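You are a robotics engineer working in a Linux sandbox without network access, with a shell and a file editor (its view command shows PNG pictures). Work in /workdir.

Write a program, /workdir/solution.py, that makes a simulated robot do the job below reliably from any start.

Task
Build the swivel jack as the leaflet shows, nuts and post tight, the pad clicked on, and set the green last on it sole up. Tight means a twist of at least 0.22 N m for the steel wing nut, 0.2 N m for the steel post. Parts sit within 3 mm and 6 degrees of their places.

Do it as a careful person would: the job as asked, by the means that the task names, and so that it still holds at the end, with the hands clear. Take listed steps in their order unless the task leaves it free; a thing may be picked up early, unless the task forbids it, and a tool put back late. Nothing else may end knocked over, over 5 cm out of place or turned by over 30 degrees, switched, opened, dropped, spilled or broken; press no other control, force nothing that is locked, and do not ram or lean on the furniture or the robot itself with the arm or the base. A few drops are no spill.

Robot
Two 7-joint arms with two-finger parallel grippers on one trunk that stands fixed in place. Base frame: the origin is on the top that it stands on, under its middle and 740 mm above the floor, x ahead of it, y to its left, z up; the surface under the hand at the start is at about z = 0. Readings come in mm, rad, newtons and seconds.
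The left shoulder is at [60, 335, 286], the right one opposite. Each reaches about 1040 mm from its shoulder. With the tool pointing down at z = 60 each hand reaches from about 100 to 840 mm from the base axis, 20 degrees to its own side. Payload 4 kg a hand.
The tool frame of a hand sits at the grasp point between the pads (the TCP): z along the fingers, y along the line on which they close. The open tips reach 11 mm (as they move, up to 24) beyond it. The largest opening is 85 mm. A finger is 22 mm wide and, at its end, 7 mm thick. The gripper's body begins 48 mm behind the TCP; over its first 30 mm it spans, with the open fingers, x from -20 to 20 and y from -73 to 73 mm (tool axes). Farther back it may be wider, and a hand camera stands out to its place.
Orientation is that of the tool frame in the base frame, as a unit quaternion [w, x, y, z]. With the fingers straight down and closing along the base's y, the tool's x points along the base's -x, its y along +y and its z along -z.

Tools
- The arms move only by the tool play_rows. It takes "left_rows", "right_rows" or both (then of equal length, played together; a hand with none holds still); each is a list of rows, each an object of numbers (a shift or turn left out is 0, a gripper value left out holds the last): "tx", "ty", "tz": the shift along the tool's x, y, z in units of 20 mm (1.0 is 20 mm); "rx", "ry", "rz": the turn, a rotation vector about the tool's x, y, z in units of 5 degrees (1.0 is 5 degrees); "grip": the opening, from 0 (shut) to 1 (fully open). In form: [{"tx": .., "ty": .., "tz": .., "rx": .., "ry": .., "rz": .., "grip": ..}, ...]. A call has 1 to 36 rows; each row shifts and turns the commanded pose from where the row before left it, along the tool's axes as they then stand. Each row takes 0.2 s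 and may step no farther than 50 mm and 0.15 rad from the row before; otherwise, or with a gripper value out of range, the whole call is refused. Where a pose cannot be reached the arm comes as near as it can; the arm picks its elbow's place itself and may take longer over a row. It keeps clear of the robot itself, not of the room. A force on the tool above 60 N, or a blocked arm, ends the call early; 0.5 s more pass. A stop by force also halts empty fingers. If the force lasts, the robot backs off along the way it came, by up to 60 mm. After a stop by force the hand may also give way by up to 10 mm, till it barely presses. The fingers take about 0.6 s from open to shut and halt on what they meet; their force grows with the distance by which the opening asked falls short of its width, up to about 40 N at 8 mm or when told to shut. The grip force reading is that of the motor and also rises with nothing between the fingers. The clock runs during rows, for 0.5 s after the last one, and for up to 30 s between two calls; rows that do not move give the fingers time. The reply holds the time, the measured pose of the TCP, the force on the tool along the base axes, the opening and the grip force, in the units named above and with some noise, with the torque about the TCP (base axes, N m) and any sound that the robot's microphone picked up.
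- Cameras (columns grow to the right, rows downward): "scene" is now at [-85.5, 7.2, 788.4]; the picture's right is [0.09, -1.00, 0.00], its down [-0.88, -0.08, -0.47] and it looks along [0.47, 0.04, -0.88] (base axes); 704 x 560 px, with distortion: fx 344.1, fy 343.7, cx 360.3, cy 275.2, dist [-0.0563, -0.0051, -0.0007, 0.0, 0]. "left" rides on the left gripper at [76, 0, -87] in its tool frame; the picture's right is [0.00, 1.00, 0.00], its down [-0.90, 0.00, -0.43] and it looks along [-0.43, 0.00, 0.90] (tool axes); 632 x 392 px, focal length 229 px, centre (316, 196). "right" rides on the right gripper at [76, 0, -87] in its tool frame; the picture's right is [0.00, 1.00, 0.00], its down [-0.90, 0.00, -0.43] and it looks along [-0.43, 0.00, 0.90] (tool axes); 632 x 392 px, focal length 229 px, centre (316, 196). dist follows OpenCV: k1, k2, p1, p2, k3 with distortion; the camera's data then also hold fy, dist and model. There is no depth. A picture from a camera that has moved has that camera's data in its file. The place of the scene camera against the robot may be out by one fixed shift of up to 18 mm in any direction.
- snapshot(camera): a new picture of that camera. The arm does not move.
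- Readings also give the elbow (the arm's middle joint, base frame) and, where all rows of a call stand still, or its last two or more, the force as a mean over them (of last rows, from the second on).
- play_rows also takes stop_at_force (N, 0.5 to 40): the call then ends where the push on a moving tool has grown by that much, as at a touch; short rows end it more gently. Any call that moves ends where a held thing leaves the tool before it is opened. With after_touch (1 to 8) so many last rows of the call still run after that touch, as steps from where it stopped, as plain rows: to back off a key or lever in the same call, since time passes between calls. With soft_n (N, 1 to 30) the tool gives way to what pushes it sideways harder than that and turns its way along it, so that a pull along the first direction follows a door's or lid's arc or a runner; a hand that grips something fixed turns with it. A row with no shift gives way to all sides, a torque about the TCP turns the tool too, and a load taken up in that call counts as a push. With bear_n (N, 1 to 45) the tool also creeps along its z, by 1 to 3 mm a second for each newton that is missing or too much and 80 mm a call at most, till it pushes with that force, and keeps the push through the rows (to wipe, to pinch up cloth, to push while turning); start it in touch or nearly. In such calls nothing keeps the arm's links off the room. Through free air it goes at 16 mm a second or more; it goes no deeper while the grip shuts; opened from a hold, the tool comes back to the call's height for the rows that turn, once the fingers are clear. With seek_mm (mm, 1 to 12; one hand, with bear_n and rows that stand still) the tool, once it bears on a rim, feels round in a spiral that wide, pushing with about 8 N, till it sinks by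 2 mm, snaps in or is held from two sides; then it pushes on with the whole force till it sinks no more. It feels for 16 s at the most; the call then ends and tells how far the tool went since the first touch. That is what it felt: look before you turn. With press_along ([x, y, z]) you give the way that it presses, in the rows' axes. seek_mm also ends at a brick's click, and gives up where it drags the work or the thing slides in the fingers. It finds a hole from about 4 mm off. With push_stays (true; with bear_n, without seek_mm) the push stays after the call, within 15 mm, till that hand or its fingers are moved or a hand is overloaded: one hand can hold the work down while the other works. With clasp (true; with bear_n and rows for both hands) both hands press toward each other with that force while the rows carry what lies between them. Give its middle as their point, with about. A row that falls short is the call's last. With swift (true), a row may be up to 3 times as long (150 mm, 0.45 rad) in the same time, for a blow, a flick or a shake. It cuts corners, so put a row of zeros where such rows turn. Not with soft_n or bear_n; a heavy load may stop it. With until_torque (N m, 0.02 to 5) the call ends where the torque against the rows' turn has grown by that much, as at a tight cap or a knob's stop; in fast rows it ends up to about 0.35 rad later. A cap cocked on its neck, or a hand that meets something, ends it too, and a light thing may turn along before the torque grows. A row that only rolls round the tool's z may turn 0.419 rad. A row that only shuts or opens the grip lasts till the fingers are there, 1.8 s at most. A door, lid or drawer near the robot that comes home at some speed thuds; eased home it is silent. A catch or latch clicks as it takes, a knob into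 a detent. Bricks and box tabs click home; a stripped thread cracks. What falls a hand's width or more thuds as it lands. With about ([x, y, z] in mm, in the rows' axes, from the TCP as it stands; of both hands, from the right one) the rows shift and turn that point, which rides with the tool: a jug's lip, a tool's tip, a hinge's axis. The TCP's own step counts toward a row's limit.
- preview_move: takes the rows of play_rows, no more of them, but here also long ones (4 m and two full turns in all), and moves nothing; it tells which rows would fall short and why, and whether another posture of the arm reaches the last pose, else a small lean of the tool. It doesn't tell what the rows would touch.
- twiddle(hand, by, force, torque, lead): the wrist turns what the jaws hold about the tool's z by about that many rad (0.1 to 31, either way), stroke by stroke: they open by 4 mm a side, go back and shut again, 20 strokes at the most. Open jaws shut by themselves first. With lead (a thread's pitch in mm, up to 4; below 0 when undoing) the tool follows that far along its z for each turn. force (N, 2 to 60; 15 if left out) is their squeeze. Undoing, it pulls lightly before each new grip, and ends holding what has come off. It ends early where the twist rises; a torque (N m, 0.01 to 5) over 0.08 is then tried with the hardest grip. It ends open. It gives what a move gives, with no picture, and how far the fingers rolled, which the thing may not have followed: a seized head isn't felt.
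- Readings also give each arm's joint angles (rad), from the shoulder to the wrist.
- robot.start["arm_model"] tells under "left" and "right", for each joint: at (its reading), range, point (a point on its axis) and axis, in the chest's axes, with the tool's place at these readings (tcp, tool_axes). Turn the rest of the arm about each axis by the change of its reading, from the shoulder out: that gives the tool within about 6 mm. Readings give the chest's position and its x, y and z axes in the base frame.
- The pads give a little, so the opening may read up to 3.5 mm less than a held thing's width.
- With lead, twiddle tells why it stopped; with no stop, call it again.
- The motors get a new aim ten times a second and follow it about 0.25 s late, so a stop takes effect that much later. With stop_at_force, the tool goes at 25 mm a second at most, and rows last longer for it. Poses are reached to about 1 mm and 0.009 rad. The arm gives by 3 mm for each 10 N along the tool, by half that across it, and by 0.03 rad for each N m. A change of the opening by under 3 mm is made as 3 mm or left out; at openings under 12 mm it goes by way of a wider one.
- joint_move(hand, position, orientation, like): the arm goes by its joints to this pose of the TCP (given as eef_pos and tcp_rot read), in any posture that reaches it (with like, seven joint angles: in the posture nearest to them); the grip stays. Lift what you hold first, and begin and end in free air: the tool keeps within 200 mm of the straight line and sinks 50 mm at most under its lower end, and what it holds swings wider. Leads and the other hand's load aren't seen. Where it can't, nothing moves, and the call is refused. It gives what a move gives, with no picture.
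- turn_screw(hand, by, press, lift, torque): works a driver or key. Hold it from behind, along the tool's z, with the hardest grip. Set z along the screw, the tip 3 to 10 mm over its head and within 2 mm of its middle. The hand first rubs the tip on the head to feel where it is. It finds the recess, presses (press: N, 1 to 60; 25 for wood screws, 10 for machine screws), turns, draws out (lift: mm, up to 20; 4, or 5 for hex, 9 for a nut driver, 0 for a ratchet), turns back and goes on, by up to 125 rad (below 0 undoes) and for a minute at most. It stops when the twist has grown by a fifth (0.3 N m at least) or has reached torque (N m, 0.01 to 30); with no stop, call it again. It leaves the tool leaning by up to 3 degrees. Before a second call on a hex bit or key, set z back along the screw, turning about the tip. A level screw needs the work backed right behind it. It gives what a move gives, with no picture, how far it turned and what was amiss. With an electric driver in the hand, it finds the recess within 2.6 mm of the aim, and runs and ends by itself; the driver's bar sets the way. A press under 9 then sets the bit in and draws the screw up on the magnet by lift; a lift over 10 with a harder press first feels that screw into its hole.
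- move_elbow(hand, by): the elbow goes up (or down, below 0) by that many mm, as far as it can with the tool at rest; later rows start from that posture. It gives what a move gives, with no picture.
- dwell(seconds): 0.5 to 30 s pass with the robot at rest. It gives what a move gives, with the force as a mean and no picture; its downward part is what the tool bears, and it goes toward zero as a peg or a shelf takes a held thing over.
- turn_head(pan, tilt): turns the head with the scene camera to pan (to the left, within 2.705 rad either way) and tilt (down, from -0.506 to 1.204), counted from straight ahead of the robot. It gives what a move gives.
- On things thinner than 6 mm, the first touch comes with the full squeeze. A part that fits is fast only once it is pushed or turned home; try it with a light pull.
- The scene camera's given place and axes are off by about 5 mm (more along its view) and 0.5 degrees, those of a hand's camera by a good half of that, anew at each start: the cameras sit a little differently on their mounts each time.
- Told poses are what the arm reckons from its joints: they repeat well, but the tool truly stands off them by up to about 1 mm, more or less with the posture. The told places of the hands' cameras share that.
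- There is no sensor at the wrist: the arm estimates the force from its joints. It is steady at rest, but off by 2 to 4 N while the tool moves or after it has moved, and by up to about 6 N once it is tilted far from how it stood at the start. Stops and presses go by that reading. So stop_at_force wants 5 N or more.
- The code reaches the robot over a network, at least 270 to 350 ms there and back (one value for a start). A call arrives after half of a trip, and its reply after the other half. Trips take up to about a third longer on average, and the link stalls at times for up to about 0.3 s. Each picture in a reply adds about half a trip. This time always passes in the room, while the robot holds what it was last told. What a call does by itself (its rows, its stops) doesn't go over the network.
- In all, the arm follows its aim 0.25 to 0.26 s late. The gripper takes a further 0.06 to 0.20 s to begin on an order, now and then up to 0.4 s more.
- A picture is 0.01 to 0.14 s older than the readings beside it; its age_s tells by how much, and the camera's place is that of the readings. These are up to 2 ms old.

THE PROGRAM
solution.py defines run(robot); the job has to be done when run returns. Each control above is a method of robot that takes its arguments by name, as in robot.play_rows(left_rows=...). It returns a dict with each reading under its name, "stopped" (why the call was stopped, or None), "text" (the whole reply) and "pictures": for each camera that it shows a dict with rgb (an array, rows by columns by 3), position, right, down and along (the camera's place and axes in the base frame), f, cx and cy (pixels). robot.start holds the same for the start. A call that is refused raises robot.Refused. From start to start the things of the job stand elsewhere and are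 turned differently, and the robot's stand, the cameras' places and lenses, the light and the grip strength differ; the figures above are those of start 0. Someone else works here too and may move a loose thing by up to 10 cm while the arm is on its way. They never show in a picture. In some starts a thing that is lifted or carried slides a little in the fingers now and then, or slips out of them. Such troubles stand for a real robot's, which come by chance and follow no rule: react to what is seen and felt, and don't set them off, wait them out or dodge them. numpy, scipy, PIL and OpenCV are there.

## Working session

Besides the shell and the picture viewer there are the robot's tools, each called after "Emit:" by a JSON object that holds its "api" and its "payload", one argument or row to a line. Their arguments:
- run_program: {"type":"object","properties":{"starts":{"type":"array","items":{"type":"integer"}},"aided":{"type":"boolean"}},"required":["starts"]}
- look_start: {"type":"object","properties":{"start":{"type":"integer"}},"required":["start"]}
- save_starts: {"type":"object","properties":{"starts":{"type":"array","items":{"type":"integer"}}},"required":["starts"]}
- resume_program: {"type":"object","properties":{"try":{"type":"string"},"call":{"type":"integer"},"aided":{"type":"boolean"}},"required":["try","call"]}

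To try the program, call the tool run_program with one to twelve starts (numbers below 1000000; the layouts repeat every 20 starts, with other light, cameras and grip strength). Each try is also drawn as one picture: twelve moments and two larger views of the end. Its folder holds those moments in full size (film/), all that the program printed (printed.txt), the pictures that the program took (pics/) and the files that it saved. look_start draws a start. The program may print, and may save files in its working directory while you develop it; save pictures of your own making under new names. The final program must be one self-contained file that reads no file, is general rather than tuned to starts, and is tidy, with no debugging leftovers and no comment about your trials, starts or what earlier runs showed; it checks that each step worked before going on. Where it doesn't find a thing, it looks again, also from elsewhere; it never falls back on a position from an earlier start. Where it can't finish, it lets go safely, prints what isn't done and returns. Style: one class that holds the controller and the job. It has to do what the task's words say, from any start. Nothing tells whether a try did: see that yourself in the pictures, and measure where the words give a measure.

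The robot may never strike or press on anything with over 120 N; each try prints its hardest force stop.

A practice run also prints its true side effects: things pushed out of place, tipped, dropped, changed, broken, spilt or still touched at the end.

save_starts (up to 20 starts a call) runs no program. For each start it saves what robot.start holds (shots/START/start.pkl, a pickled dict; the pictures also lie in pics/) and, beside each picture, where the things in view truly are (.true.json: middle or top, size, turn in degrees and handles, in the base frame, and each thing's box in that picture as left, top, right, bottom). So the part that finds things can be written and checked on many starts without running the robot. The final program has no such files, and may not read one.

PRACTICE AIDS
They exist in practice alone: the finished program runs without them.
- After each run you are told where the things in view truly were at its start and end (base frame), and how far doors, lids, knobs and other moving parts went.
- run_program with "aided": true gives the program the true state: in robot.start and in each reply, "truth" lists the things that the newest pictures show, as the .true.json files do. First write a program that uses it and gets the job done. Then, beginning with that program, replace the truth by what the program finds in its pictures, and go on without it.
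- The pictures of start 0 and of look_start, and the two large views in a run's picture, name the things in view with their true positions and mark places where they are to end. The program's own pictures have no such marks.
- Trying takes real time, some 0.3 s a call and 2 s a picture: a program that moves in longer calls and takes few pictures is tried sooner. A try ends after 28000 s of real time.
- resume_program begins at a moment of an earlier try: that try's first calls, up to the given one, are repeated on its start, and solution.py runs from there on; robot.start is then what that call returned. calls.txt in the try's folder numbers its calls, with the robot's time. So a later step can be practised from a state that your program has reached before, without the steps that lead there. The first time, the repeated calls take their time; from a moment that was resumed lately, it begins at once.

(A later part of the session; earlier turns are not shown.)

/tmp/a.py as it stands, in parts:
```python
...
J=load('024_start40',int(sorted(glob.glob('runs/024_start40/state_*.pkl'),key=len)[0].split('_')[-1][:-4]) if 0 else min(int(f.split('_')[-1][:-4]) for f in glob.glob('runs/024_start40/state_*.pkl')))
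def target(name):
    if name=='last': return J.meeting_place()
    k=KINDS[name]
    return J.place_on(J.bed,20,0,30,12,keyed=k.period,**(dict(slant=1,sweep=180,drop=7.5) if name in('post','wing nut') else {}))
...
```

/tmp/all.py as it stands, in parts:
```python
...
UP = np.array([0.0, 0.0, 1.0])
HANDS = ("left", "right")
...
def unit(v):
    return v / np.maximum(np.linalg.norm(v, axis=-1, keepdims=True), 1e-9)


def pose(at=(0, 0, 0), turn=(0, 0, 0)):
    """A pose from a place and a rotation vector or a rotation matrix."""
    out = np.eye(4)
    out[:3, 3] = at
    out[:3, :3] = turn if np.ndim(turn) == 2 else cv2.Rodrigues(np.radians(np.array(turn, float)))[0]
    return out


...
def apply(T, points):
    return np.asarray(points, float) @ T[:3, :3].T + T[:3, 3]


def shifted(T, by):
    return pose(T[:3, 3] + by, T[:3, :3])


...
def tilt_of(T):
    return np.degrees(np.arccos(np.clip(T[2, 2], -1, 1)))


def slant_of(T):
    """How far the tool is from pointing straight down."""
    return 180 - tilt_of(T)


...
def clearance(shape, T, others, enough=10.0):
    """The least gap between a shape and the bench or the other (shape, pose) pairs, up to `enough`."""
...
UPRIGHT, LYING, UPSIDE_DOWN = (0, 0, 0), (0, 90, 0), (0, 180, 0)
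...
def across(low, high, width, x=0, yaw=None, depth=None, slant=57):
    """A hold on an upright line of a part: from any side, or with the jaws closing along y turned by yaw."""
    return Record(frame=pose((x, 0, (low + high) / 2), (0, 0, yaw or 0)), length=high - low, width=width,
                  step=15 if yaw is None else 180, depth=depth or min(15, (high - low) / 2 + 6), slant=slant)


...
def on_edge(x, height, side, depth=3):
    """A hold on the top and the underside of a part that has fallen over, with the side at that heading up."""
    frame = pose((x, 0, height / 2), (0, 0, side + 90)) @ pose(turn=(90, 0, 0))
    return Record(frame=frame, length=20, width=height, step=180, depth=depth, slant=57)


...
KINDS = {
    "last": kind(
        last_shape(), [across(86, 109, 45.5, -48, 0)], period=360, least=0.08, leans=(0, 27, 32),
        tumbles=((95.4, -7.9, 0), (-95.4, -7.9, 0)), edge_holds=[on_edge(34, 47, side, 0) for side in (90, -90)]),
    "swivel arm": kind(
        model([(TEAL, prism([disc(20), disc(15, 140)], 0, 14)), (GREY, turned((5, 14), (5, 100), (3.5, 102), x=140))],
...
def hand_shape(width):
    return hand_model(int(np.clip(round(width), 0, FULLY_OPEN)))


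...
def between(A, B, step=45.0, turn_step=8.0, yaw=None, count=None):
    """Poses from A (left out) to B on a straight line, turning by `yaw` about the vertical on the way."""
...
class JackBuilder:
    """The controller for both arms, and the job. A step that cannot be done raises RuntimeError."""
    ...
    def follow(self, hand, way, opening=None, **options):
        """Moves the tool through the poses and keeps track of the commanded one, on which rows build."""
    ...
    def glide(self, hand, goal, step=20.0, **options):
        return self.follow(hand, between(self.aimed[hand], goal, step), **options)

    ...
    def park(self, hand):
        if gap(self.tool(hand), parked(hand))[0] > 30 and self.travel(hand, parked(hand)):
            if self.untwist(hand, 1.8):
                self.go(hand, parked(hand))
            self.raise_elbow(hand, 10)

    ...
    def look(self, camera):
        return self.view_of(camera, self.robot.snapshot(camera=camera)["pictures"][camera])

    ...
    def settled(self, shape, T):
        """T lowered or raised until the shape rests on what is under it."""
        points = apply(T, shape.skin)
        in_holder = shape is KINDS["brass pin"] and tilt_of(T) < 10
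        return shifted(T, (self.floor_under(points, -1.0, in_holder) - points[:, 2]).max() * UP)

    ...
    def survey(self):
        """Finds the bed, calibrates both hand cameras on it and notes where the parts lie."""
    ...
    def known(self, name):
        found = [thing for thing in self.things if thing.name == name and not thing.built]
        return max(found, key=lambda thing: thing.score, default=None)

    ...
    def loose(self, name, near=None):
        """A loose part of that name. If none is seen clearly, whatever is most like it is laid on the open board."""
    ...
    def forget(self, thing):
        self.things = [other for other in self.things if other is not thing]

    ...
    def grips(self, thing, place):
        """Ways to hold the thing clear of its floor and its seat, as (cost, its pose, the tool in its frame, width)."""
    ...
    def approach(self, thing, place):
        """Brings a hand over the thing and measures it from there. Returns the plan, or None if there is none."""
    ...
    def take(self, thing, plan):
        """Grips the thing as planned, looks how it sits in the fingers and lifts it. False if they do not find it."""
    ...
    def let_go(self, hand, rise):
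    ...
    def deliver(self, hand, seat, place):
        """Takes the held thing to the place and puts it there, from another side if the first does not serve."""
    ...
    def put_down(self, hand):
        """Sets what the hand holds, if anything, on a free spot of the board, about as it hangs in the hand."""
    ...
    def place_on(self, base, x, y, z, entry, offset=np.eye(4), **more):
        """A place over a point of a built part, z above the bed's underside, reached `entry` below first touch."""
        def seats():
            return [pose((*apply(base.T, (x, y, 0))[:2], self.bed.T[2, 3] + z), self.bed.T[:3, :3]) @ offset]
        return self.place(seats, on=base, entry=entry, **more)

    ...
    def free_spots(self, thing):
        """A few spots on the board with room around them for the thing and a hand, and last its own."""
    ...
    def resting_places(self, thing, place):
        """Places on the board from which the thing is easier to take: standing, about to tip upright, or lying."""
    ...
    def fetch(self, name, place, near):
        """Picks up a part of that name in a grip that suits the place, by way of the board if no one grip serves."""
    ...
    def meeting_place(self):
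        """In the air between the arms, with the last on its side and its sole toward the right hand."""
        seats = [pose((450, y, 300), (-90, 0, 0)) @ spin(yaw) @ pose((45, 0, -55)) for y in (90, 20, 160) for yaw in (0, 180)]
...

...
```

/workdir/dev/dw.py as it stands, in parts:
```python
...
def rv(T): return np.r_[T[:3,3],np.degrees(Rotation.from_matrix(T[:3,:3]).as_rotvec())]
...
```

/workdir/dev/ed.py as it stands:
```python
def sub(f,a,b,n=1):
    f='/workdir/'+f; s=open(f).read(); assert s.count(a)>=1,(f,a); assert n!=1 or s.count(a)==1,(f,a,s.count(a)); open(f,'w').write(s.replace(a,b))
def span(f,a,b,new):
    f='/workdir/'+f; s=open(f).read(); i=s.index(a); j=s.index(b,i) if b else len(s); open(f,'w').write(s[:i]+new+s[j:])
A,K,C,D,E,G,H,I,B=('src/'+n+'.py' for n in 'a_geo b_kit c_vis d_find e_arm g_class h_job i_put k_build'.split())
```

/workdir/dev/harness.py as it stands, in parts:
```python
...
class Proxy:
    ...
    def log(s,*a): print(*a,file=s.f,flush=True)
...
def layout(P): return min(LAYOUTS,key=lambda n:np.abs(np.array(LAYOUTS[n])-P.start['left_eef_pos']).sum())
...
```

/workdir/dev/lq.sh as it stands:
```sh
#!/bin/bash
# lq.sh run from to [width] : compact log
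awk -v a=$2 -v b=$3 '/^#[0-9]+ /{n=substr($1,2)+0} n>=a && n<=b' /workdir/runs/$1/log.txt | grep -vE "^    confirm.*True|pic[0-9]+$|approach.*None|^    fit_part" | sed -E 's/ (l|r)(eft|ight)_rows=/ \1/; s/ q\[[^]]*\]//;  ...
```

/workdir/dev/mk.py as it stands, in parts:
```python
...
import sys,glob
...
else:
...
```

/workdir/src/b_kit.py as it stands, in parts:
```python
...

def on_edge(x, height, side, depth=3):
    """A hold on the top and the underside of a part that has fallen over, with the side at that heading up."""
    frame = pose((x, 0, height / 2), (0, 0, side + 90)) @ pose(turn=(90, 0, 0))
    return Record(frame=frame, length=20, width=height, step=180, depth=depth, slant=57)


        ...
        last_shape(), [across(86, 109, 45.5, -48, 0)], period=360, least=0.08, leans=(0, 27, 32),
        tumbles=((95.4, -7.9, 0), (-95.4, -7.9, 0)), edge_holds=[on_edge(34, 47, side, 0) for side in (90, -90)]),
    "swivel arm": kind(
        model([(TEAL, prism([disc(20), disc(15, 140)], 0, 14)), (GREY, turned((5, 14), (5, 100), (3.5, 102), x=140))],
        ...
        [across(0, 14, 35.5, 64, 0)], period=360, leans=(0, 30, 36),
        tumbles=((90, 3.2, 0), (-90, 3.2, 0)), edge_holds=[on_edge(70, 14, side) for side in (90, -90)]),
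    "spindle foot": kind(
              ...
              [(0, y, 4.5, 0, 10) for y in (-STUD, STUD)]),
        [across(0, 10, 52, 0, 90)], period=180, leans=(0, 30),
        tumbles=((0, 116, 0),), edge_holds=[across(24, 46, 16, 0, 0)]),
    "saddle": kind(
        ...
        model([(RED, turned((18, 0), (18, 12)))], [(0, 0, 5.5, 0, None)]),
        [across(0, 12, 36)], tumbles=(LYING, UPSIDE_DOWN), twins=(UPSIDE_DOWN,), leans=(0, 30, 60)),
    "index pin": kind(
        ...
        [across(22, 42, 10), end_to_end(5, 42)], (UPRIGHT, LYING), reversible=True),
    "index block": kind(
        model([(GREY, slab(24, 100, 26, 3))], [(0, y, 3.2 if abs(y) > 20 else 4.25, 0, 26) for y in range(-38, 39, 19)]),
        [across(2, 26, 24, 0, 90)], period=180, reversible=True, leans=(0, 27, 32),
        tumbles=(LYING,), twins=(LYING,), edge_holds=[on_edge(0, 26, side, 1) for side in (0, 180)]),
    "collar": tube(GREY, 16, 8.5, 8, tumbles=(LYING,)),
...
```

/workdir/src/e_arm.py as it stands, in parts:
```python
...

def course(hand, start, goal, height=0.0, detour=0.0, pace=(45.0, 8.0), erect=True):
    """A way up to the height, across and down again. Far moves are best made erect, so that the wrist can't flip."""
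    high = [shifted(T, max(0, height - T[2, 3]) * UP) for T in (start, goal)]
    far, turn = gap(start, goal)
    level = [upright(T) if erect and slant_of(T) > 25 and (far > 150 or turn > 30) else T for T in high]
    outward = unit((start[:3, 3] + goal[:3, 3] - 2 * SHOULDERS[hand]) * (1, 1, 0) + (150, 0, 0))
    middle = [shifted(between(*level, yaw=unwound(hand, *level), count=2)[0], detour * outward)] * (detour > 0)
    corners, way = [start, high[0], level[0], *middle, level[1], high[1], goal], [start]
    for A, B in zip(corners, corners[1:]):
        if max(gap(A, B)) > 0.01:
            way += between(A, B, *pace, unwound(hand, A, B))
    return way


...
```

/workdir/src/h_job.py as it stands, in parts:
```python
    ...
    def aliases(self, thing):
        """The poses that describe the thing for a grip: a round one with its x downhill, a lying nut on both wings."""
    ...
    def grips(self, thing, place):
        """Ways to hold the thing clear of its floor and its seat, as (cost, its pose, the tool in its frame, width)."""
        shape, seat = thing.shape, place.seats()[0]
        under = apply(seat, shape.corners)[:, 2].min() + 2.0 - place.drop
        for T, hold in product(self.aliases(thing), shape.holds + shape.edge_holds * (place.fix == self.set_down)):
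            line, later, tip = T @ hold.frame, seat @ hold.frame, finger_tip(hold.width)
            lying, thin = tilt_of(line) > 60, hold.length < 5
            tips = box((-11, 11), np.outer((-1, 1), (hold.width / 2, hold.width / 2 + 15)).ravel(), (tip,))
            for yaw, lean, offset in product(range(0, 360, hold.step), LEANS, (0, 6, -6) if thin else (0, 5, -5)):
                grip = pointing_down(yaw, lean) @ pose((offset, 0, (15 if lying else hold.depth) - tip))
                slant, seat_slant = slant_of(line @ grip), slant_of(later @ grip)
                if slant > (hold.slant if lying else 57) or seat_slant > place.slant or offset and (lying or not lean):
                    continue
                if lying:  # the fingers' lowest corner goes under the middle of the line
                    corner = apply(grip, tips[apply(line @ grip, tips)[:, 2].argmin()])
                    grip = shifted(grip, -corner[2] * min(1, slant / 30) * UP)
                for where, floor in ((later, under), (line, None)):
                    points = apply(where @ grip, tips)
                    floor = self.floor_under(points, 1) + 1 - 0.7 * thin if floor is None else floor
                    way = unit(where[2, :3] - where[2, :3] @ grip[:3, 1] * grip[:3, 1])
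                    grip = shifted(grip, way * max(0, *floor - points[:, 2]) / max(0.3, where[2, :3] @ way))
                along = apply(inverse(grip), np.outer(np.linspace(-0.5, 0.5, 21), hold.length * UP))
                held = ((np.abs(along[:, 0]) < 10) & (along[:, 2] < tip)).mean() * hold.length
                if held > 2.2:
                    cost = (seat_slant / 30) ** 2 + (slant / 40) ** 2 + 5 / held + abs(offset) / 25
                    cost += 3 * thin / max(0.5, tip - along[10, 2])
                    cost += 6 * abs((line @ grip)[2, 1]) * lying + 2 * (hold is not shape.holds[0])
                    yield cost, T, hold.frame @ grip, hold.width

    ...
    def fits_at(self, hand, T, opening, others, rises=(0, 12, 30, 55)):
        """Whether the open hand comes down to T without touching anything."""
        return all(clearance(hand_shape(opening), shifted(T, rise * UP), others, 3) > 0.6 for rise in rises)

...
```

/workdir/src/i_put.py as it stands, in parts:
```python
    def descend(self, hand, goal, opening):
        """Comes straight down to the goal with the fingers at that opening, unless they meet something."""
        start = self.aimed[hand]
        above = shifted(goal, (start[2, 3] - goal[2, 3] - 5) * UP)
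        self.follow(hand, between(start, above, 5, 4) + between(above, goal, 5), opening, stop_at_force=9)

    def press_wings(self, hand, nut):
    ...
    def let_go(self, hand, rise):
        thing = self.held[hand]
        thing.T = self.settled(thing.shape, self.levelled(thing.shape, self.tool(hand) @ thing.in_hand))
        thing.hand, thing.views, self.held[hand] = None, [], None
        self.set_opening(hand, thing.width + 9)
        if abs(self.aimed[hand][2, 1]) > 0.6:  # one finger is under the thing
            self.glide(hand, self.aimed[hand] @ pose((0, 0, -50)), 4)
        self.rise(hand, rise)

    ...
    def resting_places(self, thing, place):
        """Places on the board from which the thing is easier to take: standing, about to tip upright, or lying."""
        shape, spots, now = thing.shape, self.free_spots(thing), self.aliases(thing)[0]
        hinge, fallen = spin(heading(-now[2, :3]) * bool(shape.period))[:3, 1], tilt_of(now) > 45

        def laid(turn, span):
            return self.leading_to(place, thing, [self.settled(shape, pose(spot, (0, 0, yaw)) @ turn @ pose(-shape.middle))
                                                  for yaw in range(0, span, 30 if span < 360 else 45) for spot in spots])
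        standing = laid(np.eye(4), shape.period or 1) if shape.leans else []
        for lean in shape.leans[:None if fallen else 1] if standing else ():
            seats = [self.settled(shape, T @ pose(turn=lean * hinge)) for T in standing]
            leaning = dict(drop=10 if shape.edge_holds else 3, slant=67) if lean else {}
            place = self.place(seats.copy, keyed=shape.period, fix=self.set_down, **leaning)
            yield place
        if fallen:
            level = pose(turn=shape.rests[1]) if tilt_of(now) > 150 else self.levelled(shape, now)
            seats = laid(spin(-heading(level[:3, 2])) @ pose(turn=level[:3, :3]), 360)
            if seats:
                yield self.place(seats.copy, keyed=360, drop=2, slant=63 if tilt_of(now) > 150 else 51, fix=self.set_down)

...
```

```bash
cd /workdir && cat > /tmp/e.py <<'E'
exec(open('/workdir/dev/ed.py').read())
sub(K,'across(24, 46, 16, 0, 0)','across(35, 49, 16, 0, 0)')
sub(K,'leans=(0, 30, 60)','leans=(0, 30)')
sub(I,"pose(turn=shape.rests[1]) if","pose(turn=LYING) if")
sub(I," slant=63 if tilt_of(now) > 150 else 51,","")
E
python3 /tmp/e.py; timeout 560 python3 /tmp/a.py | grep -E "^(spindle|saddle|pad|post)"; cat dev/fake.py | head -70
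```

```text
spindle foot (0, 116, 0) ['NONE'] 1s
spindle foot (0, 116, 0) ['NONE'] 1s
saddle (0, 65.4, 0) ['0:l c6 sl15/50 tilt0'] 0s
saddle (0, 65.4, 0) ['0:l c4 sl41/24 tilt0'] 0s
saddle (0, 180, 0) ['NONE'] 19s
saddle (0, 180, 0) ['NONE'] 21s
pad (0, 90, 0) ['2:r c4 sl24/36 tilt30', '0:l c1 sl0/0 tilt0'] 4s
pad (0, 90, 0) ['0:l c8 sl55/36 tilt0'] 0s
pad (0, 180, 0) ['3:l c7 sl54/39 tilt90', '0:l c5 sl54/36 tilt0'] 17s
pad (0, 180, 0) ['3:l c7 sl54/39 tilt90', '0:l c5 sl54/36 tilt0'] 16s
post (0, 180, 0) ['2:l c6 sl54/36 tilt90', '1:l c4 sl54/36 tilt0', '0:l c1 sl0/0 tilt0'] 15s
post (0, 180, 0) ['2:l c5 sl54/36 tilt90', '1:l c4 sl54/36 tilt0', '0:l c1 sl0/0 tilt0'] 15s
import sys,os,pickle,glob
os.makedirs('/tmp/fk',exist_ok=True); os.chdir('/tmp/fk')
exec(compile(open('/workdir/solution.py').read(),'/workdir/solution.py','exec'))
class Fake:
    class Refused(Exception): pass
    def __init__(s,n):
        s.start=pickle.load(open(f'/workdir/shots/{n}/start.pkl','rb')); s.r={k:v for k,v in s.start.items() if k!='pictures'}; s.r['text']=''; s.r['stopped']=None
        s.T={h:pose(s.r[h+'_eef_pos'],Rotation.from_quat(np.roll(s.r[h+'_tcp_rot'],-1)).as_matrix()) for h in HANDS}
    def out(s):
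        for h in HANDS: s.r[h+'_eef_pos']=s.T[h][:3,3].round(1).tolist(); s.r[h+'_tcp_rot']=np.roll(Rotation.from_matrix(s.T[h][:3,:3]).as_quat(),1).tolist()
        return dict(s.r)
    def play_rows(s,**k):
        for h in HANDS:
            for r in k.get(h+'_rows',()):
                d=np.array([r.get(a,0) for a in ('tx','ty','tz','rx','ry','rz')]); assert np.linalg.norm(d[:3])<=2.5 and (np.linalg.norm(d[3:])<=1.718 or abs(d[5])<4.8 and np.abs(d[3:5]).max()<1e-3),d
                s.T[h]=s.T[h]@pose(d[:3]*20,d[3:]*5); s.r['time_s']+=.2
                if 'grip' in r: s.r[h+'_gripper_width']=r['grip']*85 or (JJ.held[h].width if JJ.held[h] else s.w)
        s.r['time_s']+=.85; o=s.out(); o['heard']='snap' if k.get('bear_n')==28 else None; o['stopped']='the torque grew' if k.get('until_torque')==.4 else None
        return o
    def preview_move(s,**k): return dict(text='every row is in reach')
    def snapshot(s,camera): return dict(pictures=s.start['pictures'],text='')
    def joint_move(s,hand,position,orientation,like): s.T[hand]=pose(position,Rotation.from_quat(np.roll(orientation,-1)).as_matrix()); return s.out()
    def __getattr__(s,n): return lambda **k: s.out()
fit=lambda shape,T,*a,**k:T
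edge_support=lambda *a,**k:.5; colour_match=lambda *a,**k:(.5,np.zeros(2))
def survey(J):
    global JJ; JJ=J; restore(J,pickle.load(open(STATE.replace('N',str(N)),'rb'))); print('missing',J.missing())
_loose=JackBuilder.loose
def loose(J,name,near=None):
    if not any(t.name==name and not t.built for t in J.things):
        c=[t for t in TRUTH(N) if NAMES.get(t["name"])==name]; sh=KINDS[name]; print("adding",name)
        p=c[0]["centre"] if c else (330,-200,0); J.things.append(Record(name=name,shape=sh,T=J.settled(sh,pose(p,LYING if c and c[0]["tilt"]>80 else (0,0,0))@pose(-sh.middle)),score=.3,hand=None,built=False,views=[]))
    return _loose(J,name,near)
JackBuilder.loose=loose
import json
exec([l for l in open("/workdir/dev/dw.py") if l.startswith("NAMES")][0])
TRUTH=lambda n:[x for f in glob.glob(f"/workdir/shots/{n}/pics/*.true.json") for x in json.load(open(f))["things"]]
JackBuilder.survey=survey; JackBuilder.review=lambda *a:None
_take=JackBuilder.take
def take(J,t,p): J.robot.r.w=p.width; r=_take(J,t,p); J.robot.r.w=WAIST; return r
JackBuilder.take=take
_go=JackBuilder.go
def go(J,hand,goal,then=(),opening=None):
    r=_go(J,hand,goal,then,opening)
    if not r and os.environ.get('DBG'):
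        a=J.aimed[hand]; print('NO ROUTE',hand,rv(a),rv(goal),'ends',J.room(hand,a,30),J.room(hand,goal,30),strain_at(hand,goal))
        for h in (0,max(a[2,3],goal[2,3])+70,max(a[2,3],goal[2,3])+180):
            print('  ',round(h),[(round(float(strain_at(hand,T)),1),round(J.room(hand,T,21))) for T in course(hand,a,goal,h,0)])
    return r
JackBuilder.go=go
STATE=sys.argv[1]
JackBuilder.likeness=lambda *a:.5; JackBuilder.holds_fast=lambda *a:True; JackBuilder.twist=lambda *a:.4; JackBuilder.raise_elbow=lambda *a:False; JackBuilder.untwist=lambda *a:False; JackBuilder.refit=lambda J,v,t:setattr(t,'T',J.bed.T@t.on_bed) if t is not J.bed else None
for n in map(int,sys.argv[2:]): N=n; print('layout',n); run(Fake(n)); os.system(f'cp log.txt log{n}.txt; grep -E "FAILED|Error|^end|untwist|shun|put_down|nudge|take.*False" log.txt')
```

```bash
cd /workdir && cat > /tmp/b.py <<'E'
exec(open('/tmp/a.py').read().split('for name,S in KINDS')[0])
all_=list(J.things)
for name,rest in (('saddle',UPSIDE_DOWN),('spindle foot',(0,116,0))):
    J.things=all_; S=KINDS[name]; t=J.known(name); t.T=J.settled(S,pose((330,-200,0),(0,0,90))@pose(turn=rest)@pose(-S.middle)); J.things=[x for x in J.things if x is t or x.built]
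    tg=list(J.resting_places(t,target(name)))[-1 if name=='saddle' else 1]
    g=list(J.grips(t,tg)); print(name,tilt_of(tg.seats()[0]),len(tg.seats()),len(g)); O=J.fixtures[1:2]
    for c,T,grip,w in [x for x in g if x[1] is g[0][1]]:
        at=T@grip; s=shifted(tg.seats()[0]@grip,tg.drop*UP)
        print('  ',f'{c:.1f}',rv(grip),'take',np.array([clearance(hand_shape(w+o),at,O,9) for o in (2,6)]),np.array([clearance(hand_shape(w+6),shifted(at,r*UP),[(S,T)],9) for r in (0,12,30,55)]),'seat',round(clearance(hand_shape(w+7),s,O,9),1),f'{slant_of(at):.0f} {slant_of(s):.0f}')
E
timeout 560 python3 /tmp/b.py
```

```text
saddle 90.0 35 0
spindle foot 29.999999999999993 28 6
   5.7 [-15.7   0.   38.3   0.  114.    0. ] take [1.  1.1] [ 0.5 -3.2 -0.9  9. ] seat 9 50 36
   6.4 [-15.3   0.   33.3   0.  102.    0. ] take [1.  1.2] [-0.5 -3.2 -4.3  9. ] seat 9 38 48
   7.4 [-14.5   0.   29.9   0.   90.    0. ] take [1.  1.2] [-0.1 -3.7 -4.2  9. ] seat 9 26 60
   5.7 [-15.7   0.   38.3 151.   -0.   98. ] take [-5.2 -5.2] [ 0.5 -3.2 -0.9  9. ] seat 9 50 36
   6.4 [-15.3   0.   33.3 139.9  -0.  113.3] take [1.  1.2] [-0.5 -3.2 -4.3  9. ] seat 9 38 48
   7.4 [-14.5   0.   29.9 127.3  -0.  127.3] take [1.  1.2] [-0.1 -3.7 -4.2  9. ] seat 9 26 60
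```

```bash
cd /workdir && cat > /tmp/e.py <<'E'
exec(open('/workdir/dev/ed.py').read())
sub(K,'def on_edge(x, height, side, depth=3):','def on_edge(x, y, height, side, depth=3):')
sub(K,'frame = pose((x, 0, height / 2), (0, 0, side + 90))','frame = pose((x, y, height / 2), (0, 0, side + 90))')
sub(K,'on_edge(34, 47','on_edge(34, 0, 47'); sub(K,'on_edge(70, 14','on_edge(70, 0, 14'); sub(K,'on_edge(0, 26','on_edge(0, 0, 26')
sub(K,'edge_holds=[across(35, 49, 16, 0, 0)]','edge_holds=[on_edge(0, y, 10, side, -3) for y in (35, -35) for side in (0, 180)]')
sub(K,'period=180, leans=(0, 30),','period=180, leans=(0, 36, 48),')
E
python3 /tmp/e.py; sed -i 's/^                if held > 2.2:/                if held > 2.2:/' src/h_job.py; cat > /tmp/c.py <<'E'
s=open('/tmp/b.py').read()
exec(s.split('all_=')[0])
import inspect,textwrap
src=textwrap.dedent(inspect.getsource(JackBuilder.grips)).replace("            if held > 2.2:","            print(yaw,lean,held,along[[0,-1]].ravel(),tip) if T is self.al[0] else 0\n            if held > 2.2:").replace("self.aliases(thing)","self.al")
exec(src)
S=KINDS['saddle']; t=J.known('saddle'); t.T=J.settled(S,pose((330,-200,0),(0,0,90))@pose(turn=UPSIDE_DOWN)@pose(-S.middle)); J.things=[x for x in J.things if x is t or x.built]
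tg=list(J.resting_places(t,target('saddle')))[-1]; J.al=J.aliases(t); list(grips(J,t,tg))
E
python3 /tmp/c.py;  timeout 560 python3 /tmp/b.py | tail -8
```

```text
0 126 0.0 [-11.6   0.   17.1 -16.5   0.   20.6] 23.032629348795673
15 126 0.0 [ -6.8  -0.   23.7 -11.6  -0.   27.2] 23.032629348795673
30 126 0.0 [-2.1 -0.  30.2 -6.9 -0.  33.8] 23.032629348795673
150 -126 0.0 [ 2.1  0.  30.2  6.9  0.  33.8] 23.032629348795673
165 -126 0.0 [ 6.8 -0.  23.7 11.6 -0.  27.2] 23.032629348795673
180 -126 0.0 [11.6  0.  17.1 16.5  0.  20.6] 23.032629348795673
195 -126 0.0 [ 6.8 -0.  23.7 11.6 -0.  27.2] 23.032629348795673
210 -126 0.0 [ 2.1 -0.  30.2  6.9 -0.  33.8] 23.032629348795673
330 126 0.0 [-2.1  0.  30.2 -6.9  0.  33.8] 23.032629348795673
345 126 0.0 [ -6.8   0.   23.7 -11.6   0.   27.2] 23.032629348795673
   8.3 [-25.1 -23.    5.  -48.3  94.8 -94.8] take [9 9] [ 2.1 -2.3  4.1  9. ] seat 9 43 62
   8.6 [-19.2 -14.9   5.  -48.3  94.8 -94.8] take [9 9] [-5.  -2.3 -3.3  9. ] seat 6.0 43 62
   9.0 [-20.  -53.6   5.  -84.5  36.7 -36.7] take [9 9] [ 3.  -2.3  4.   9. ] seat 3.4 49 65
   10.1 [-16.6 -57.3   5.  -84.5  36.7 -36.7] take [9 9] [ 3.  -2.3  1.6  9. ] seat 1.4 49 65
   9.2 [-23.4 -50.    5.  -84.5  36.7 -36.7] take [9 9] [ 3.  -2.3  6.5  9. ] seat 5.4 49 65
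   9.0 [-20.  -16.4   5.  -43.3  99.5 -99.5] take [9 9] [-5.  -2.3 -0.8  9. ] seat 3.4 49 65
   9.2 [-23.4 -20.    5.  -43.3  99.5 -99.5] take [9 9] [-0.5 -2.3  3.4  9. ] seat 5.4 49 65
   10.1 [-16.6 -12.7   5.  -43.3  99.5 -99.5] take [9 9] [-5.  -2.3 -3.3  9. ] seat 1.4 49 65
```

```bash
cd /workdir && cat > /tmp/e.py <<'E'
exec(open('/workdir/dev/ed.py').read())
sub(E,'def course(','''def drawn_up(T, by):
    """The tool moved up by that much, at first in the plane of its fingers so that they slip off what they flank."""
    return shifted(T, min(by, 45) * unit(UP - T[2, 1] * T[:3, 1]) + max(0, by - 45) * UP)


def course(''')
sub(H,"clearance(hand_shape(opening), shifted(T, rise * UP), others, 3)","clearance(hand_shape(opening), drawn_up(T, rise), others, 3)")
sub(H,"lying, thin = tilt_of(line) > 60,","lying, thin = 60 < tilt_of(line) < 150,")
sub(I,'''        above = shifted(goal, (start[2, 3] - goal[2, 3] - 5) * UP)
        self.follow(hand, between(start, above, 5, 4) + between(above, goal, 5), opening, stop_at_force=9)
''','''        above, near = drawn_up(goal, start[2, 3] - goal[2, 3] - 5), drawn_up(goal, 40)
        way = between(start, above, 5, 4) + between(above, near, 5) + between(near, goal, 5)
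        self.follow(hand, way, opening, stop_at_force=9)
''')
sub(I,"self.glide(hand, self.aimed[hand] @ pose((0, 0, -50)), 4)","self.glide(hand, drawn_up(self.aimed[hand], 45), 4)")
E
python3 /tmp/e.py; timeout 560 python3 /tmp/a.py
cat > dev/s_tumble.py <<'E'
def script(J,P):
    n=layout(P); P.log("layout",n); J.survey()
    def true(name):
        J.look('scene'); r=P.rec[-1].get('truth',[]); P.log('TRUE',[(x['name'],x['centre'],x['yaw'],x['tilt']) for x in r if x['name'].endswith(name)])
    def target(name):
        if name=='last': return J.meeting_place()
        return J.place_on(J.bed,20,0,30,12,keyed=KINDS[name].period,**(dict(slant=1,sweep=180,drop=7.5) if name=='post' else {}))
    todo=[[('last',(55,0,0),10),('pad',(0,100,0),3),('pad',(0,170,0),10),('index block',(0,58,0),12)],
          [('swivel arm',(64,0,0),14),('post',(0,90,0),3),('post',(0,180,0),2),('saddle',(0,90,0),3),('saddle',(0,170,0),5)],
          [('spindle foot',(0,85,0),45),('last',(-55,0,0),10),('spacer',(0,90,0),2),('index block',(0,-58,0),12)]][n%3]
    for k,(name,turn,drop) in enumerate(todo):
        try:
            t=J.loose(name); S=t.shape
            seats=[J.settled(S,pose(s,(0,0,yaw))@pose(turn=turn)@pose(-S.middle)) for s in J.free_spots(t) for yaw in range(0,360,30)]
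            place=J.place(seats.copy,keyed=360,drop=drop,slant=90,fix=J.set_down)
            plan=J.approach(t,place)
            if not plan or not J.take(t,plan): P.log('===== MESS FAILED',name); continue
            J.deliver(plan.hand,plan.seat,place); J.forget(t); J.park(plan.hand); true(name); P.log('===== messed',name,P.n)
            near=apply(t.T,S.middle)
            if k+1<len(todo) and todo[k+1][0]==name: J.loose(name,near); continue
            t,plan=J.fetch(name,target(name),near); J.glide(plan.hand,plan.at,8); J.let_go(plan.hand,60); J.park(plan.hand); true(name); P.log('===== fetched',name,P.n)
        except Exception: P.log(traceback.format_exc())
        for h in HANDS: J.put_down(h)
E
python3 dev/mk.py dev/s_tumble.py
```

```text
last (95.4, -7.9, 0) ['2:l c8 sl7/63 tilt27', '0:l c11 sl0/90 tilt90'] 1s
last (95.4, -7.9, 0) ['2:l c9 sl7/63 tilt27', '0:l c11 sl0/90 tilt90'] 1s
last (-95.4, -7.9, 0) ['2:l c10 sl20/65 tilt27', '0:l c11 sl0/90 tilt90'] 1s
last (-95.4, -7.9, 0) ['2:l c9 sl20/65 tilt27', '0:l c11 sl0/90 tilt90'] 1s
swivel arm (90, 3.2, 0) ['2:l c8 sl2/60 tilt30', '0:l c3 sl12/12 tilt0'] 1s
swivel arm (90, 3.2, 0) ['2:l c8 sl2/60 tilt30', '0:l c3 sl12/12 tilt0'] 1s
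swivel arm (-90, 3.2, 0) ['2:l c7 sl2/60 tilt30', '0:l c2 sl12/12 tilt0'] 1s
swivel arm (-90, 3.2, 0) ['2:l c8 sl14/61 tilt30', '0:l c2 sl12/12 tilt0'] 1s
spindle foot (0, 116, 0) ['2:l c8 sl26/54 tilt36', '0:l c3 sl12/12 tilt0'] 1s
spindle foot (0, 116, 0) ['2:l c8 sl35/58 tilt36', '0:l c2 sl12/12 tilt0'] 1s
saddle (0, 65.4, 0) ['0:l c6 sl15/50 tilt0'] 0s
saddle (0, 65.4, 0) ['0:l c4 sl41/24 tilt0'] 0s
saddle (0, 180, 0) ['3:l c6 sl54/36 tilt90', '0:l c4 sl41/24 tilt0'] 18s
saddle (0, 180, 0) ['3:r c5 sl54/36 tilt90', '0:l c4 sl41/24 tilt0'] 17s
pad (0, 90, 0) ['2:r c4 sl24/36 tilt30', '0:l c1 sl0/0 tilt0'] 5s
pad (0, 90, 0) ['0:l c8 sl55/36 tilt0'] 0s
pad (0, 180, 0) ['3:l c5 sl54/36 tilt90', '0:l c4 sl54/36 tilt0'] 16s
pad (0, 180, 0) ['3:l c5 sl54/36 tilt90', '0:l c4 sl54/36 tilt0'] 17s
bearing ring (0, 90, 0) ['0:l c7 sl54/36 tilt0'] 0s
bearing ring (0, 90, 0) ['2:l c4 sl15/15 tilt90', '0:r c6 sl54/36 tilt0'] 16s
spacer (0, 90, 0) ['0:l c6 sl40/50 tilt0'] 0s
spacer (0, 90, 0) ['0:r c6 sl40/50 tilt0'] 0s
index block (0, 90, 0) ['3:l c9 sl12/59 tilt32', '0:l c1 sl0/0 tilt0'] 3s
index block (0, 90, 0) ['3:l c9 sl24/61 tilt32', '0:l c2 sl12/12 tilt0'] 3s
collar (0, 90, 0) ['0:r c7 sl40/50 tilt0'] 0s
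collar (0, 90, 0) ['0:r c6 sl47/43 tilt0'] 0s
post (0, 180, 0) ['2:l c5 sl54/39 tilt90', '1:l c4 sl54/36 tilt0', '0:l c1 sl0/0 tilt0'] 14s
post (0, 180, 0) ['2:l c4 sl54/36 tilt90', '1:l c4 sl54/36 tilt0', '0:l c1 sl0/0 tilt0'] 15s
wing nut (121, 0, 0) ['4:r c2 sl7/7 tilt121', '3:l c7 sl31/54 tilt36', '0:l c4 sl0/0 tilt0'] 7s
wing nut (121, 0, 0) ['3:r c7 sl31/54 tilt36', '0:l c3 sl0/0 tilt0'] 1s
```

Emit:
{"api": "run_program", "payload": {
  "starts": [60,67,62],
  "aided": true
}}

```text
start 60: the program ran to its end; ended at 553 s after 288 calls; force stops 0; side effects: none; picture: runs/025_start60/film.png
truly, at the start (base frame, mm): spindle foot middle [253.0, 258.0, 40.0], turned -90.0 degrees; steel washer middle [223.0, 435.0, 22.0], turned -90.0 degrees; steel washer middle [273.0, 435.0, 22.0], turned -90.0 degrees; index block middle [284.0, 389.0, 25.0], turned 85.0 degrees; brass bearing ring middle [174.0, -301.0, 16.0], turned -48.0 degrees; swivel arm middle [398.0, 169.0, 63.0], turned 105.0 degrees; black collar middle [276.0, -253.0, 16.0], turned 170.0 degrees; brass last pin middle [438.0, -127.0, 33.0], turned -90.0 degrees; red index pin middle [484.0, -180.0, 26.0], turned 165.0 degrees; long toe sleeve middle [491.0, -234.0, 29.0], turned 31.0 degrees; yellow spacer middle [233.0, -118.0, 17.0], turned -162.0 degrees; yellow spacer middle [334.0, -100.0, 17.0], turned -7.0 degrees; toe saddle middle [447.0, -74.0, 23.0], turned -14.0 degrees; green last middle [441.0, 410.0, 66.0], turned 121.0 degrees; steel wing nut middle [184.0, -101.0, 21.0], turned 176.0 degrees; steel wing nut middle [342.0, -334.0, 21.0], turned -126.0 degrees
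truly, at the end (base frame, mm): spindle foot middle [253.0, 258.0, 40.0], turned -90.0 degrees; steel washer middle [223.0, 435.0, 22.0], turned -90.0 degrees; steel washer middle [273.0, 435.0, 22.0], turned -90.0 degrees; index block middle [387.0, 347.0, 25.0], turned 90.0 degrees; brass bearing ring middle [174.0, -301.0, 16.0], turned -48.0 degrees; swivel arm middle [398.0, 169.0, 63.0], turned 105.0 degrees; black collar middle [276.0, -253.0, 16.0], turned 170.0 degrees; brass last pin middle [438.0, -127.0, 33.0], turned -90.0 degrees; red index pin middle [484.0, -180.0, 26.0], turned 165.0 degrees; long toe sleeve middle [491.0, -234.0, 29.0], turned 31.0 degrees; yellow spacer middle [233.0, -118.0, 17.0], turned -162.0 degrees; yellow spacer middle [334.0, -100.0, 17.0], turned -7.0 degrees; toe saddle middle [447.0, -74.0, 23.0], turned -14.0 degrees; green last middle [543.0, 442.0, 38.0], turned 171.0 degrees; steel wing nut middle [180.0, -101.0, 20.0], turned 176.0 degrees; steel wing nut middle [341.0, -336.0, 20.0], turned -126.0 degrees

start 67: the program ran to its end; ended at 258 s after 123 calls; force stops 0; side effects: none; picture: runs/025_start67/film.png
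truly, at the start (base frame, mm): spindle foot middle [303.0, 308.0, 40.0], turned -90.0 degrees; steel washer middle [273.0, 485.0, 22.0], turned -90.0 degrees; steel washer middle [323.0, 485.0, 22.0], turned -90.0 degrees; index block middle [294.0, 551.0, 20.0], turned -111.0 degrees; brass bearing ring middle [219.0, -253.0, 16.0], turned -170.0 degrees; swivel arm middle [472.0, 150.0, 63.0], turned -97.0 degrees; black collar middle [339.0, -246.0, 16.0], turned 148.0 degrees; brass last pin middle [488.0, -77.0, 33.0], turned -90.0 degrees; red index pin middle [415.0, 4.0, 21.0], turned 166.0 degrees; long toe sleeve middle [430.0, -115.0, 41.0], turned -136.0 degrees; yellow spacer middle [344.0, -39.0, 17.0], turned -4.0 degrees; yellow spacer middle [204.0, -63.0, 5.0], turned -145.0 degrees; toe saddle middle [486.0, -265.0, 23.0], turned -35.0 degrees; green last middle [424.0, 480.0, 66.0], turned 93.0 degrees; steel wing nut middle [156.0, -126.0, 8.0], turned -112.0 degrees; steel wing nut middle [265.0, -58.0, 20.0], turned 36.0 degrees
truly, at the end (base frame, mm): spindle foot middle [303.0, 308.0, 40.0], turned -90.0 degrees; steel washer middle [273.0, 485.0, 22.0], turned -90.0 degrees; steel washer middle [323.0, 485.0, 22.0], turned -90.0 degrees; index block middle [294.0, 551.0, 20.0], turned -111.0 degrees; brass bearing ring middle [219.0, -253.0, 16.0], turned -170.0 degrees; swivel arm middle [472.0, 150.0, 63.0], turned -97.0 degrees; black collar middle [339.0, -246.0, 16.0], turned 148.0 degrees; brass last pin middle [488.0, -77.0, 33.0], turned -90.0 degrees; red index pin middle [415.0, 4.0, 21.0], turned 166.0 degrees; long toe sleeve middle [430.0, -115.0, 41.0], turned -136.0 degrees; yellow spacer middle [344.0, -39.0, 17.0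], turned -4.0 degrees; yellow spacer middle [204.0, -63.0, 5.0], turned -145.0 degrees; toe saddle middle [327.0, -139.0, 23.0], turned -3.0 degrees; green last middle [424.0, 480.0, 66.0], turned 93.0 degrees; steel wing nut middle [156.0, -126.0, 8.0], turned -112.0 degrees; steel wing nut middle [265.0, -58.0, 20.0], turned 36.0 degrees

start 62: the program ran to its end; ended at 268 s after 114 calls; force stops 0; side effects: none; picture: runs/025_start62/film.png
truly, at the start (base frame, mm): spindle foot middle [303.0, 308.0, 40.0], turned -90.0 degrees; steel washer middle [273.0, 485.0, 22.0], turned -90.0 degrees; steel washer middle [323.0, 485.0, 22.0], turned -90.0 degrees; index block middle [353.0, 411.0, 25.0], turned 78.0 degrees; brass bearing ring middle [140.0, -190.0, 4.0], turned 14.0 degrees; swivel arm middle [414.0, 97.0, 63.0], turned -88.0 degrees; black collar middle [366.0, -189.0, 16.0], turned 121.0 degrees; brass last pin middle [488.0, -77.0, 33.0], turned -90.0 degrees; red index pin middle [492.0, -191.0, 21.0], turned -62.0 degrees; long toe sleeve middle [481.0, -36.0, 41.0], turned 68.0 degrees; yellow spacer middle [167.0, 37.0, 5.0], turned -38.0 degrees; yellow spacer middle [211.0, -114.0, 12.0], turned -67.0 degrees; toe saddle middle [432.0, -296.0, 23.0], turned -80.0 degrees; green last middle [459.0, 377.0, 66.0], turned -90.0 degrees; steel wing nut middle [326.0, -71.0, 20.0], turned 73.0 degrees; steel wing nut middle [283.0, -163.0, 20.0], turned 56.0 degrees
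truly, at the end (base frame, mm): spindle foot middle [303.0, 308.0, 40.0], turned -90.0 degrees; steel washer middle [273.0, 485.0, 22.0], turned -90.0 degrees; steel washer middle [323.0, 485.0, 22.0], turned -90.0 degrees; index block middle [353.0, 411.0, 25.0], turned 78.0 degrees; brass bearing ring middle [140.0, -190.0, 4.0], turned 14.0 degrees; swivel arm middle [449.0, 43.0, 63.0], turned -146.0 degrees; black collar middle [366.0, -189.0, 16.0], turned 121.0 degrees; brass last pin middle [488.0, -77.0, 33.0], turned -90.0 degrees; red index pin middle [492.0, -191.0, 21.0], turned -62.0 degrees; long toe sleeve middle [481.0, -36.0, 41.0], turned 68.0 degrees; yellow spacer middle [167.0, 37.0, 5.0], turned -38.0 degrees; yellow spacer middle [211.0, -114.0, 12.0], turned -67.0 degrees; toe saddle middle [420.0, -333.0, 16.0], turned -10.0 degrees; green last middle [459.0, 377.0, 66.0], turned -90.0 degrees; steel wing nut middle [326.0, -71.0, 20.0], turned 73.0 degrees; steel wing nut middle [283.0, -163.0, 20.0], turned 56.0 degrees
```

```bash
cd /workdir; for n in 60 67 62; do echo "== $n"; dev/lq.sh 025_start$n 37 900 160 | grep -E "spot|approach|take|shift|confirm|set_down|held|put_down|=====|TRUE|Error|blocked|FORCE|thud" | head -70; done
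```

```text
== 60
 spot -> None <last [442.4 409.8 12.1 120.7] s0.40> <swivel arm [415.8 103.8 12.1 105.3] s0.61> <spindle foot [252.7 257.5 12.1 89.8] s0.47> <saddle [446. -74.2
===== survey done at call 40 t 75.2
 approach <last [442.4 410.1 12.1 120.7] s0.39> . -> <plan left c4.0 at[466.9 368.8 116.3] lean0 slant0 open63.5> 
 held last w45.1 in_hand [46.4 -0.8 49.7] seems [0.5 0. -0.7] turn 0.5
 take -> True 
 set_down left . [487.8 450.7 102.4 -0.2 158.9 -82.7] -> True 
TRUE [('green last',[469.0,420.0,44.0],-170.0,95)]
===== messed last 58
 spot -> None <last [479.1 366. 47.4 1.9 -123.4 -110.3] s0.40>
 approach <last [479.7 366.4 49.3 -1.3 -122.7 -108. ] s0.32> . -> <plan left c7.4 at[446.7 386.4 75.4] lean90 slant14 open65> 
 take -> False 
 spot -> None <last [485.4 361.9 47.2 -0.4 -124.9 -110.4] s0.38>
 approach <last [485.7 362.3 47.9 -1.8 -124.7 -109. ] s0.34> . -> <plan left c9.5 at[448.1 382.7 73.4] lean90 slant7 open65> 
 take -> False 
 shift <last [485.7 362.3 47.9 -1.8 -124.7 -109. ] s0.34> -> None 
 spot -> None <last [489.3 357.4 47.3 -1.6 -126. -111.4] s0.38>
 approach <last [489.3 357.7 47.8 -3.1 -125.8 -109.8] s0.28> . -> <plan left c9.8 at[460.9 380.3 71.2] lean90 slant24 open65> 
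 take -> False 
 spot -> None <last [494.9 352.2 47.1 -1.9 -125.8 -111.7] s0.38>
 approach <last [495.1 352.4 47.2 -2.7 -126. -110.2] s0.35> . -> <plan left c10.3 at[457.7 374. 72.1] lean90 slant7 open65> 
 take -> False 
 shift <last [495.1 352.4 47.2 -2.7 -126. -110.2] s0.35> -> None 
 spot -> None <last [498.7 347.6 47.1 -3.6 -126.6 -112.7] s0.38>
 approach <last [498.6 347.8 47. -4.7 -126.7 -111.2] s0.29> . -> <plan left c10.6 at[470.7 371.2 70.2] lean90 slant24 open65> 
 take -> False 
 spot -> None <last [502.6 342.8 47.1 -3.7 -126.7 -113. ] s0.37>
 confirm <last [502.6 342.8 47.1 -3.7 -126.7 -113. ] s0.37> . -> False by [0. 0. 0.]
 spot -> None <last [514.7 413.8 47.1 -12.4 -127. -115.2] s0.24>
 approach <last [514.5 413.6 46.5 -12.1 -127.4 -115.4] s0.27> . -> <plan left c7.1 at[480.7 439.6 72.2] lean90 slant6 open65> 
 take -> False 
 shift <last [514.5 413.6 46.5 -12.1 -127.4 -115.4] s0.27> -> None 
 spot -> None <last [517.9 408.6 45.8 -11. -129.5 -116.4] s0.40>
 approach <last [518.2 408.7 45.8 -12.2 -129. -115.3] s0.28> . -> <plan left c9.7 at[488.8 435.4 70.3] lean90 slant12 open65> 
 take -> False 
 spot -> None <last [521.9 403.5 45.3 -13.2 -130. -117.4] s0.38>
 approach <last [522.5 403.6 45.8 -14.7 -129.2 -116.5] s0.36> . -> <plan left c8.9 at[485.2 431.5 70.3] lean90 slant15 open65> 
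 take -> False 
 shift <last [522.5 403.6 45.8 -14.7 -129.2 -116.5] s0.36> -> None 
 spot -> None <last [524.7 399.5 44.5 -14.8 -130. -117.5] s0.41>
 approach <last [524.4 400.1 45.1 -15.5 -129.1 -118. ] s0.31> . -> <plan left c9.4 at[483.2 428.5 68.1] lean90 slant26 open65> 
 take -> False 
 spot -> None <last [526.6 396.4 44.1 -16.2 -130.6 -118.5] s0.40>
 approach <last [525.2 397.5 48.1 11.3 132.9 120.6] s0.20> . -> <plan left c10.7 at[495.5 426. 69.9] lean90 slant7 open65> 
 take -> False 
 shift <last [525.2 397.5 48.1 11.3 132.9 120.6] s0.20> -> None 
 spot -> None <last [532.5 392.1 43.1 -18.5 -131.3 -120.2] s0.38>
 approach <last [532.6 392.1 44. -19. -131.5 -119.4] s0.34> . -> <plan left c10.1 at[492.9 423.3 66.1] lean90 slant27 open65> 
 take -> False 
 t,plan=J.fetch(name,target(name),near); J.glide(plan.hand,plan.at,8); J.let_go(plan.hand,60); J.park(plan.hand); true(name); P.log('===== fetched',name,P.n)
 raise RuntimeError(f"the {name} could not be picked up")
RuntimeError: the last could not be picked up
 approach <pad [418.5 -251.7 12.1 3.3] s0.51> . -> <plan left c6.0 at[410.1 -251.7 36.3] lean50 slant50 open54> 
 held pad w34.4 in_hand [-9.3 0. 18.9] seems [-0.7 -0.1 0.8] turn 1.7
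 take -> True 
 set_down left . [185.5 -207.8 35.8 -0. 129.4 -0. ] -> True 
TRUE []
===== messed pad 209
 spot -> None <pad [206.5 -203.5 30.2 -1.1 90. 1.1] s0.19>
 approach <pad [204.2 -204.1 31.3 -6.9 96. -6.4] s0.44> . -> <plan left c3.4 at[204.9 -204.1 38.6] lean126 slant30 open54> 
 held pad w34.4 in_hand [2.3 0. 9.2] seems [-3.4 -0.1 5.3] turn 0.8
 take -> True 
 set_down left . [210.1 -205.5 29.4 152.1 40.7 -61.2] -> True 
TRUE []
===== messed pad 236
 spot -> None <pad [205.7 -207.4 12.1 1.5] s0.46>
 approach <pad [206. -207.5 12.1 -1. ] s0.43> . -> <plan right c1.3 at[207.6 -205.9 38.9] lean12 slant12 open54> 
 held pad w34.4 in_hand [3.2 0.4 21.2] seems [-4.5 -0.5 5.6] turn -1.7
 take -> True 
TRUE []
===== fetched pad 253
== 67
 approach <post [195.8 -142.4 12.8 -126.1 2.5 126.1] s0.28> . -> <plan left.7 at[180. -141.7 26.7] lean78 slant12 open43.4> 
 held post w25.7 in_hand [-1.8 -0.3 14.1] seems [-0.1 -0.1 0.2] turn -0.0
 take -> True 
 set_down left . [344.1 -127.6 39. -179. -0. -18.9] -> True 
TRUE []
===== messed post 52
 spot -> None <post [334.1 -125.6 24.8 -0.1 90. 0.1] s0.32>
 approach <post [332.6 -126.9 24.8 -0.1 90. 0.1] s0.22> . -> <plan left c4.6 at[337.6 -126.9 38.8] lean126 slant36 open43.4> 
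 held post w26.0 in_hand [1.8 -0.5 15.9] seems [-0.2 -0. 0.2] turn -0.3
 take -> True 
 set_down left . [267.1 -149.7 33.8 32.8 -122.4 16.8] -> True 
TRUE []
===== messed post 83
 spot -> None <post [256.7 -154.9 12. -3.2] s0.43>
 approach <post [256.1 -155.5 12. 1.1] s0.34> . -> <plan right.7 at[256.1 -155.5 37.9] lean0 slant0 open43.4> 
 held post w25.7 in_hand [-0.7 0. 11.6] seems [-1.7 -0. 1.7] turn -0.5
 take -> True 
TRUE []
===== fetched post 100
 approach <saddle [484.9 -265.5 12. 1.7] s0.35> . -> <plan left c4.7 at[471.6 -261.9 36.2] lean50 slant50 open54> 
 held saddle w35.6 in_hand [-2.6 -0.3 18.4] seems [-0.2 -0. 0.2] turn -1.6
 take -> True 
 set_down left . [355.7 -117.8 42.3 145.8 31.8 -46.6] -> True 
TRUE [('toe saddle',[327.0,-139.0,23.0],-3.0,0)]
===== messed saddle 120
 spot -> None <saddle [328.3 -137.7 12. 5.5] s0.34>
===== MESS FAILED saddle
== 62
 approach <swivel arm [411.3 164.9 12.2 -87.7] s0.42> . -> <plan left c5.7 at[413.7 103.1 38. ] lean12 slant12 open53.5> 
 held swivel arm w35.9 in_hand [-11.1 0.5 -23.7] seems [-0. -0. 0.1] turn -0.0
 take -> True 
 set_down left . [430.5 80.6 48. 113.2 23. 7. ] -> True 
TRUE [('swivel arm',[449.0,43.0,63.0],-145.0,0)]
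===== messed swivel arm 58
 spot -> None <swivel arm [504.7 82. 12.1 -145.3] s0.39>
 spot -> None <brass pin [483.4 -112.2 35.2 -63.2 73. 63.2] s0.23>
 approach <swivel arm [505. 82.1 12.1 -145.3] s0.41> . -> <plan right.8 at[452.4 45.7 37.1] lean0 slant0 open53.5> 
 held swivel arm w35.9 in_hand [-2.8 0.2 -25.8] seems [-0.1 0. 0.2] turn 0.1
 take -> True 
TRUE [('swivel arm',[449.0,43.0,63.0],-145.0,0)]
===== fetched swivel arm 75
 approach <post [392.5 -41.9 12.1 -7. ] s0.48> . -> <plan right c4.5 at[380.9 -41.9 36.9] lean50 slant50 open36.4> 
#83 t183 r22 sf=9 p[381.4,-43.0,40.5] F[-1.6,1.1,2.2] Mz-0.01 w36.5 r22 FORCE
 take -> False 
===== MESS FAILED post
===== MESS FAILED post
 approach <saddle [431.2 -296.1 12.1 -2.3] s0.38> . -> <plan left c7.6 at[414.4 -286.4 38.2] lean36 slant36 open42> 
 held saddle w35.6 in_hand [-6.9 0.4 24.2] seems [0.2 -0. -0.2] turn -0.0
 take -> True 
 set_down left . [432.5 -276.9 47.6 50.9 -124.5 64.9] -> True 
#103 t241 move_elbow hand=left by=163.49998354166962 p[432.3,-277.4,89.7] F[-2.1,0.3,-1.1] Mz0.45 w44.3 left hand out of reach,approached as far as the arm can:
TRUE [('toe saddle',[420.0,-333.0,16.0],-10.0,67)]
===== messed saddle 111
 spot -> None <saddle [422.4 -323.7 11.5 56.9 46.9 -88.7] s0.19>
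===== MESS FAILED saddle
```

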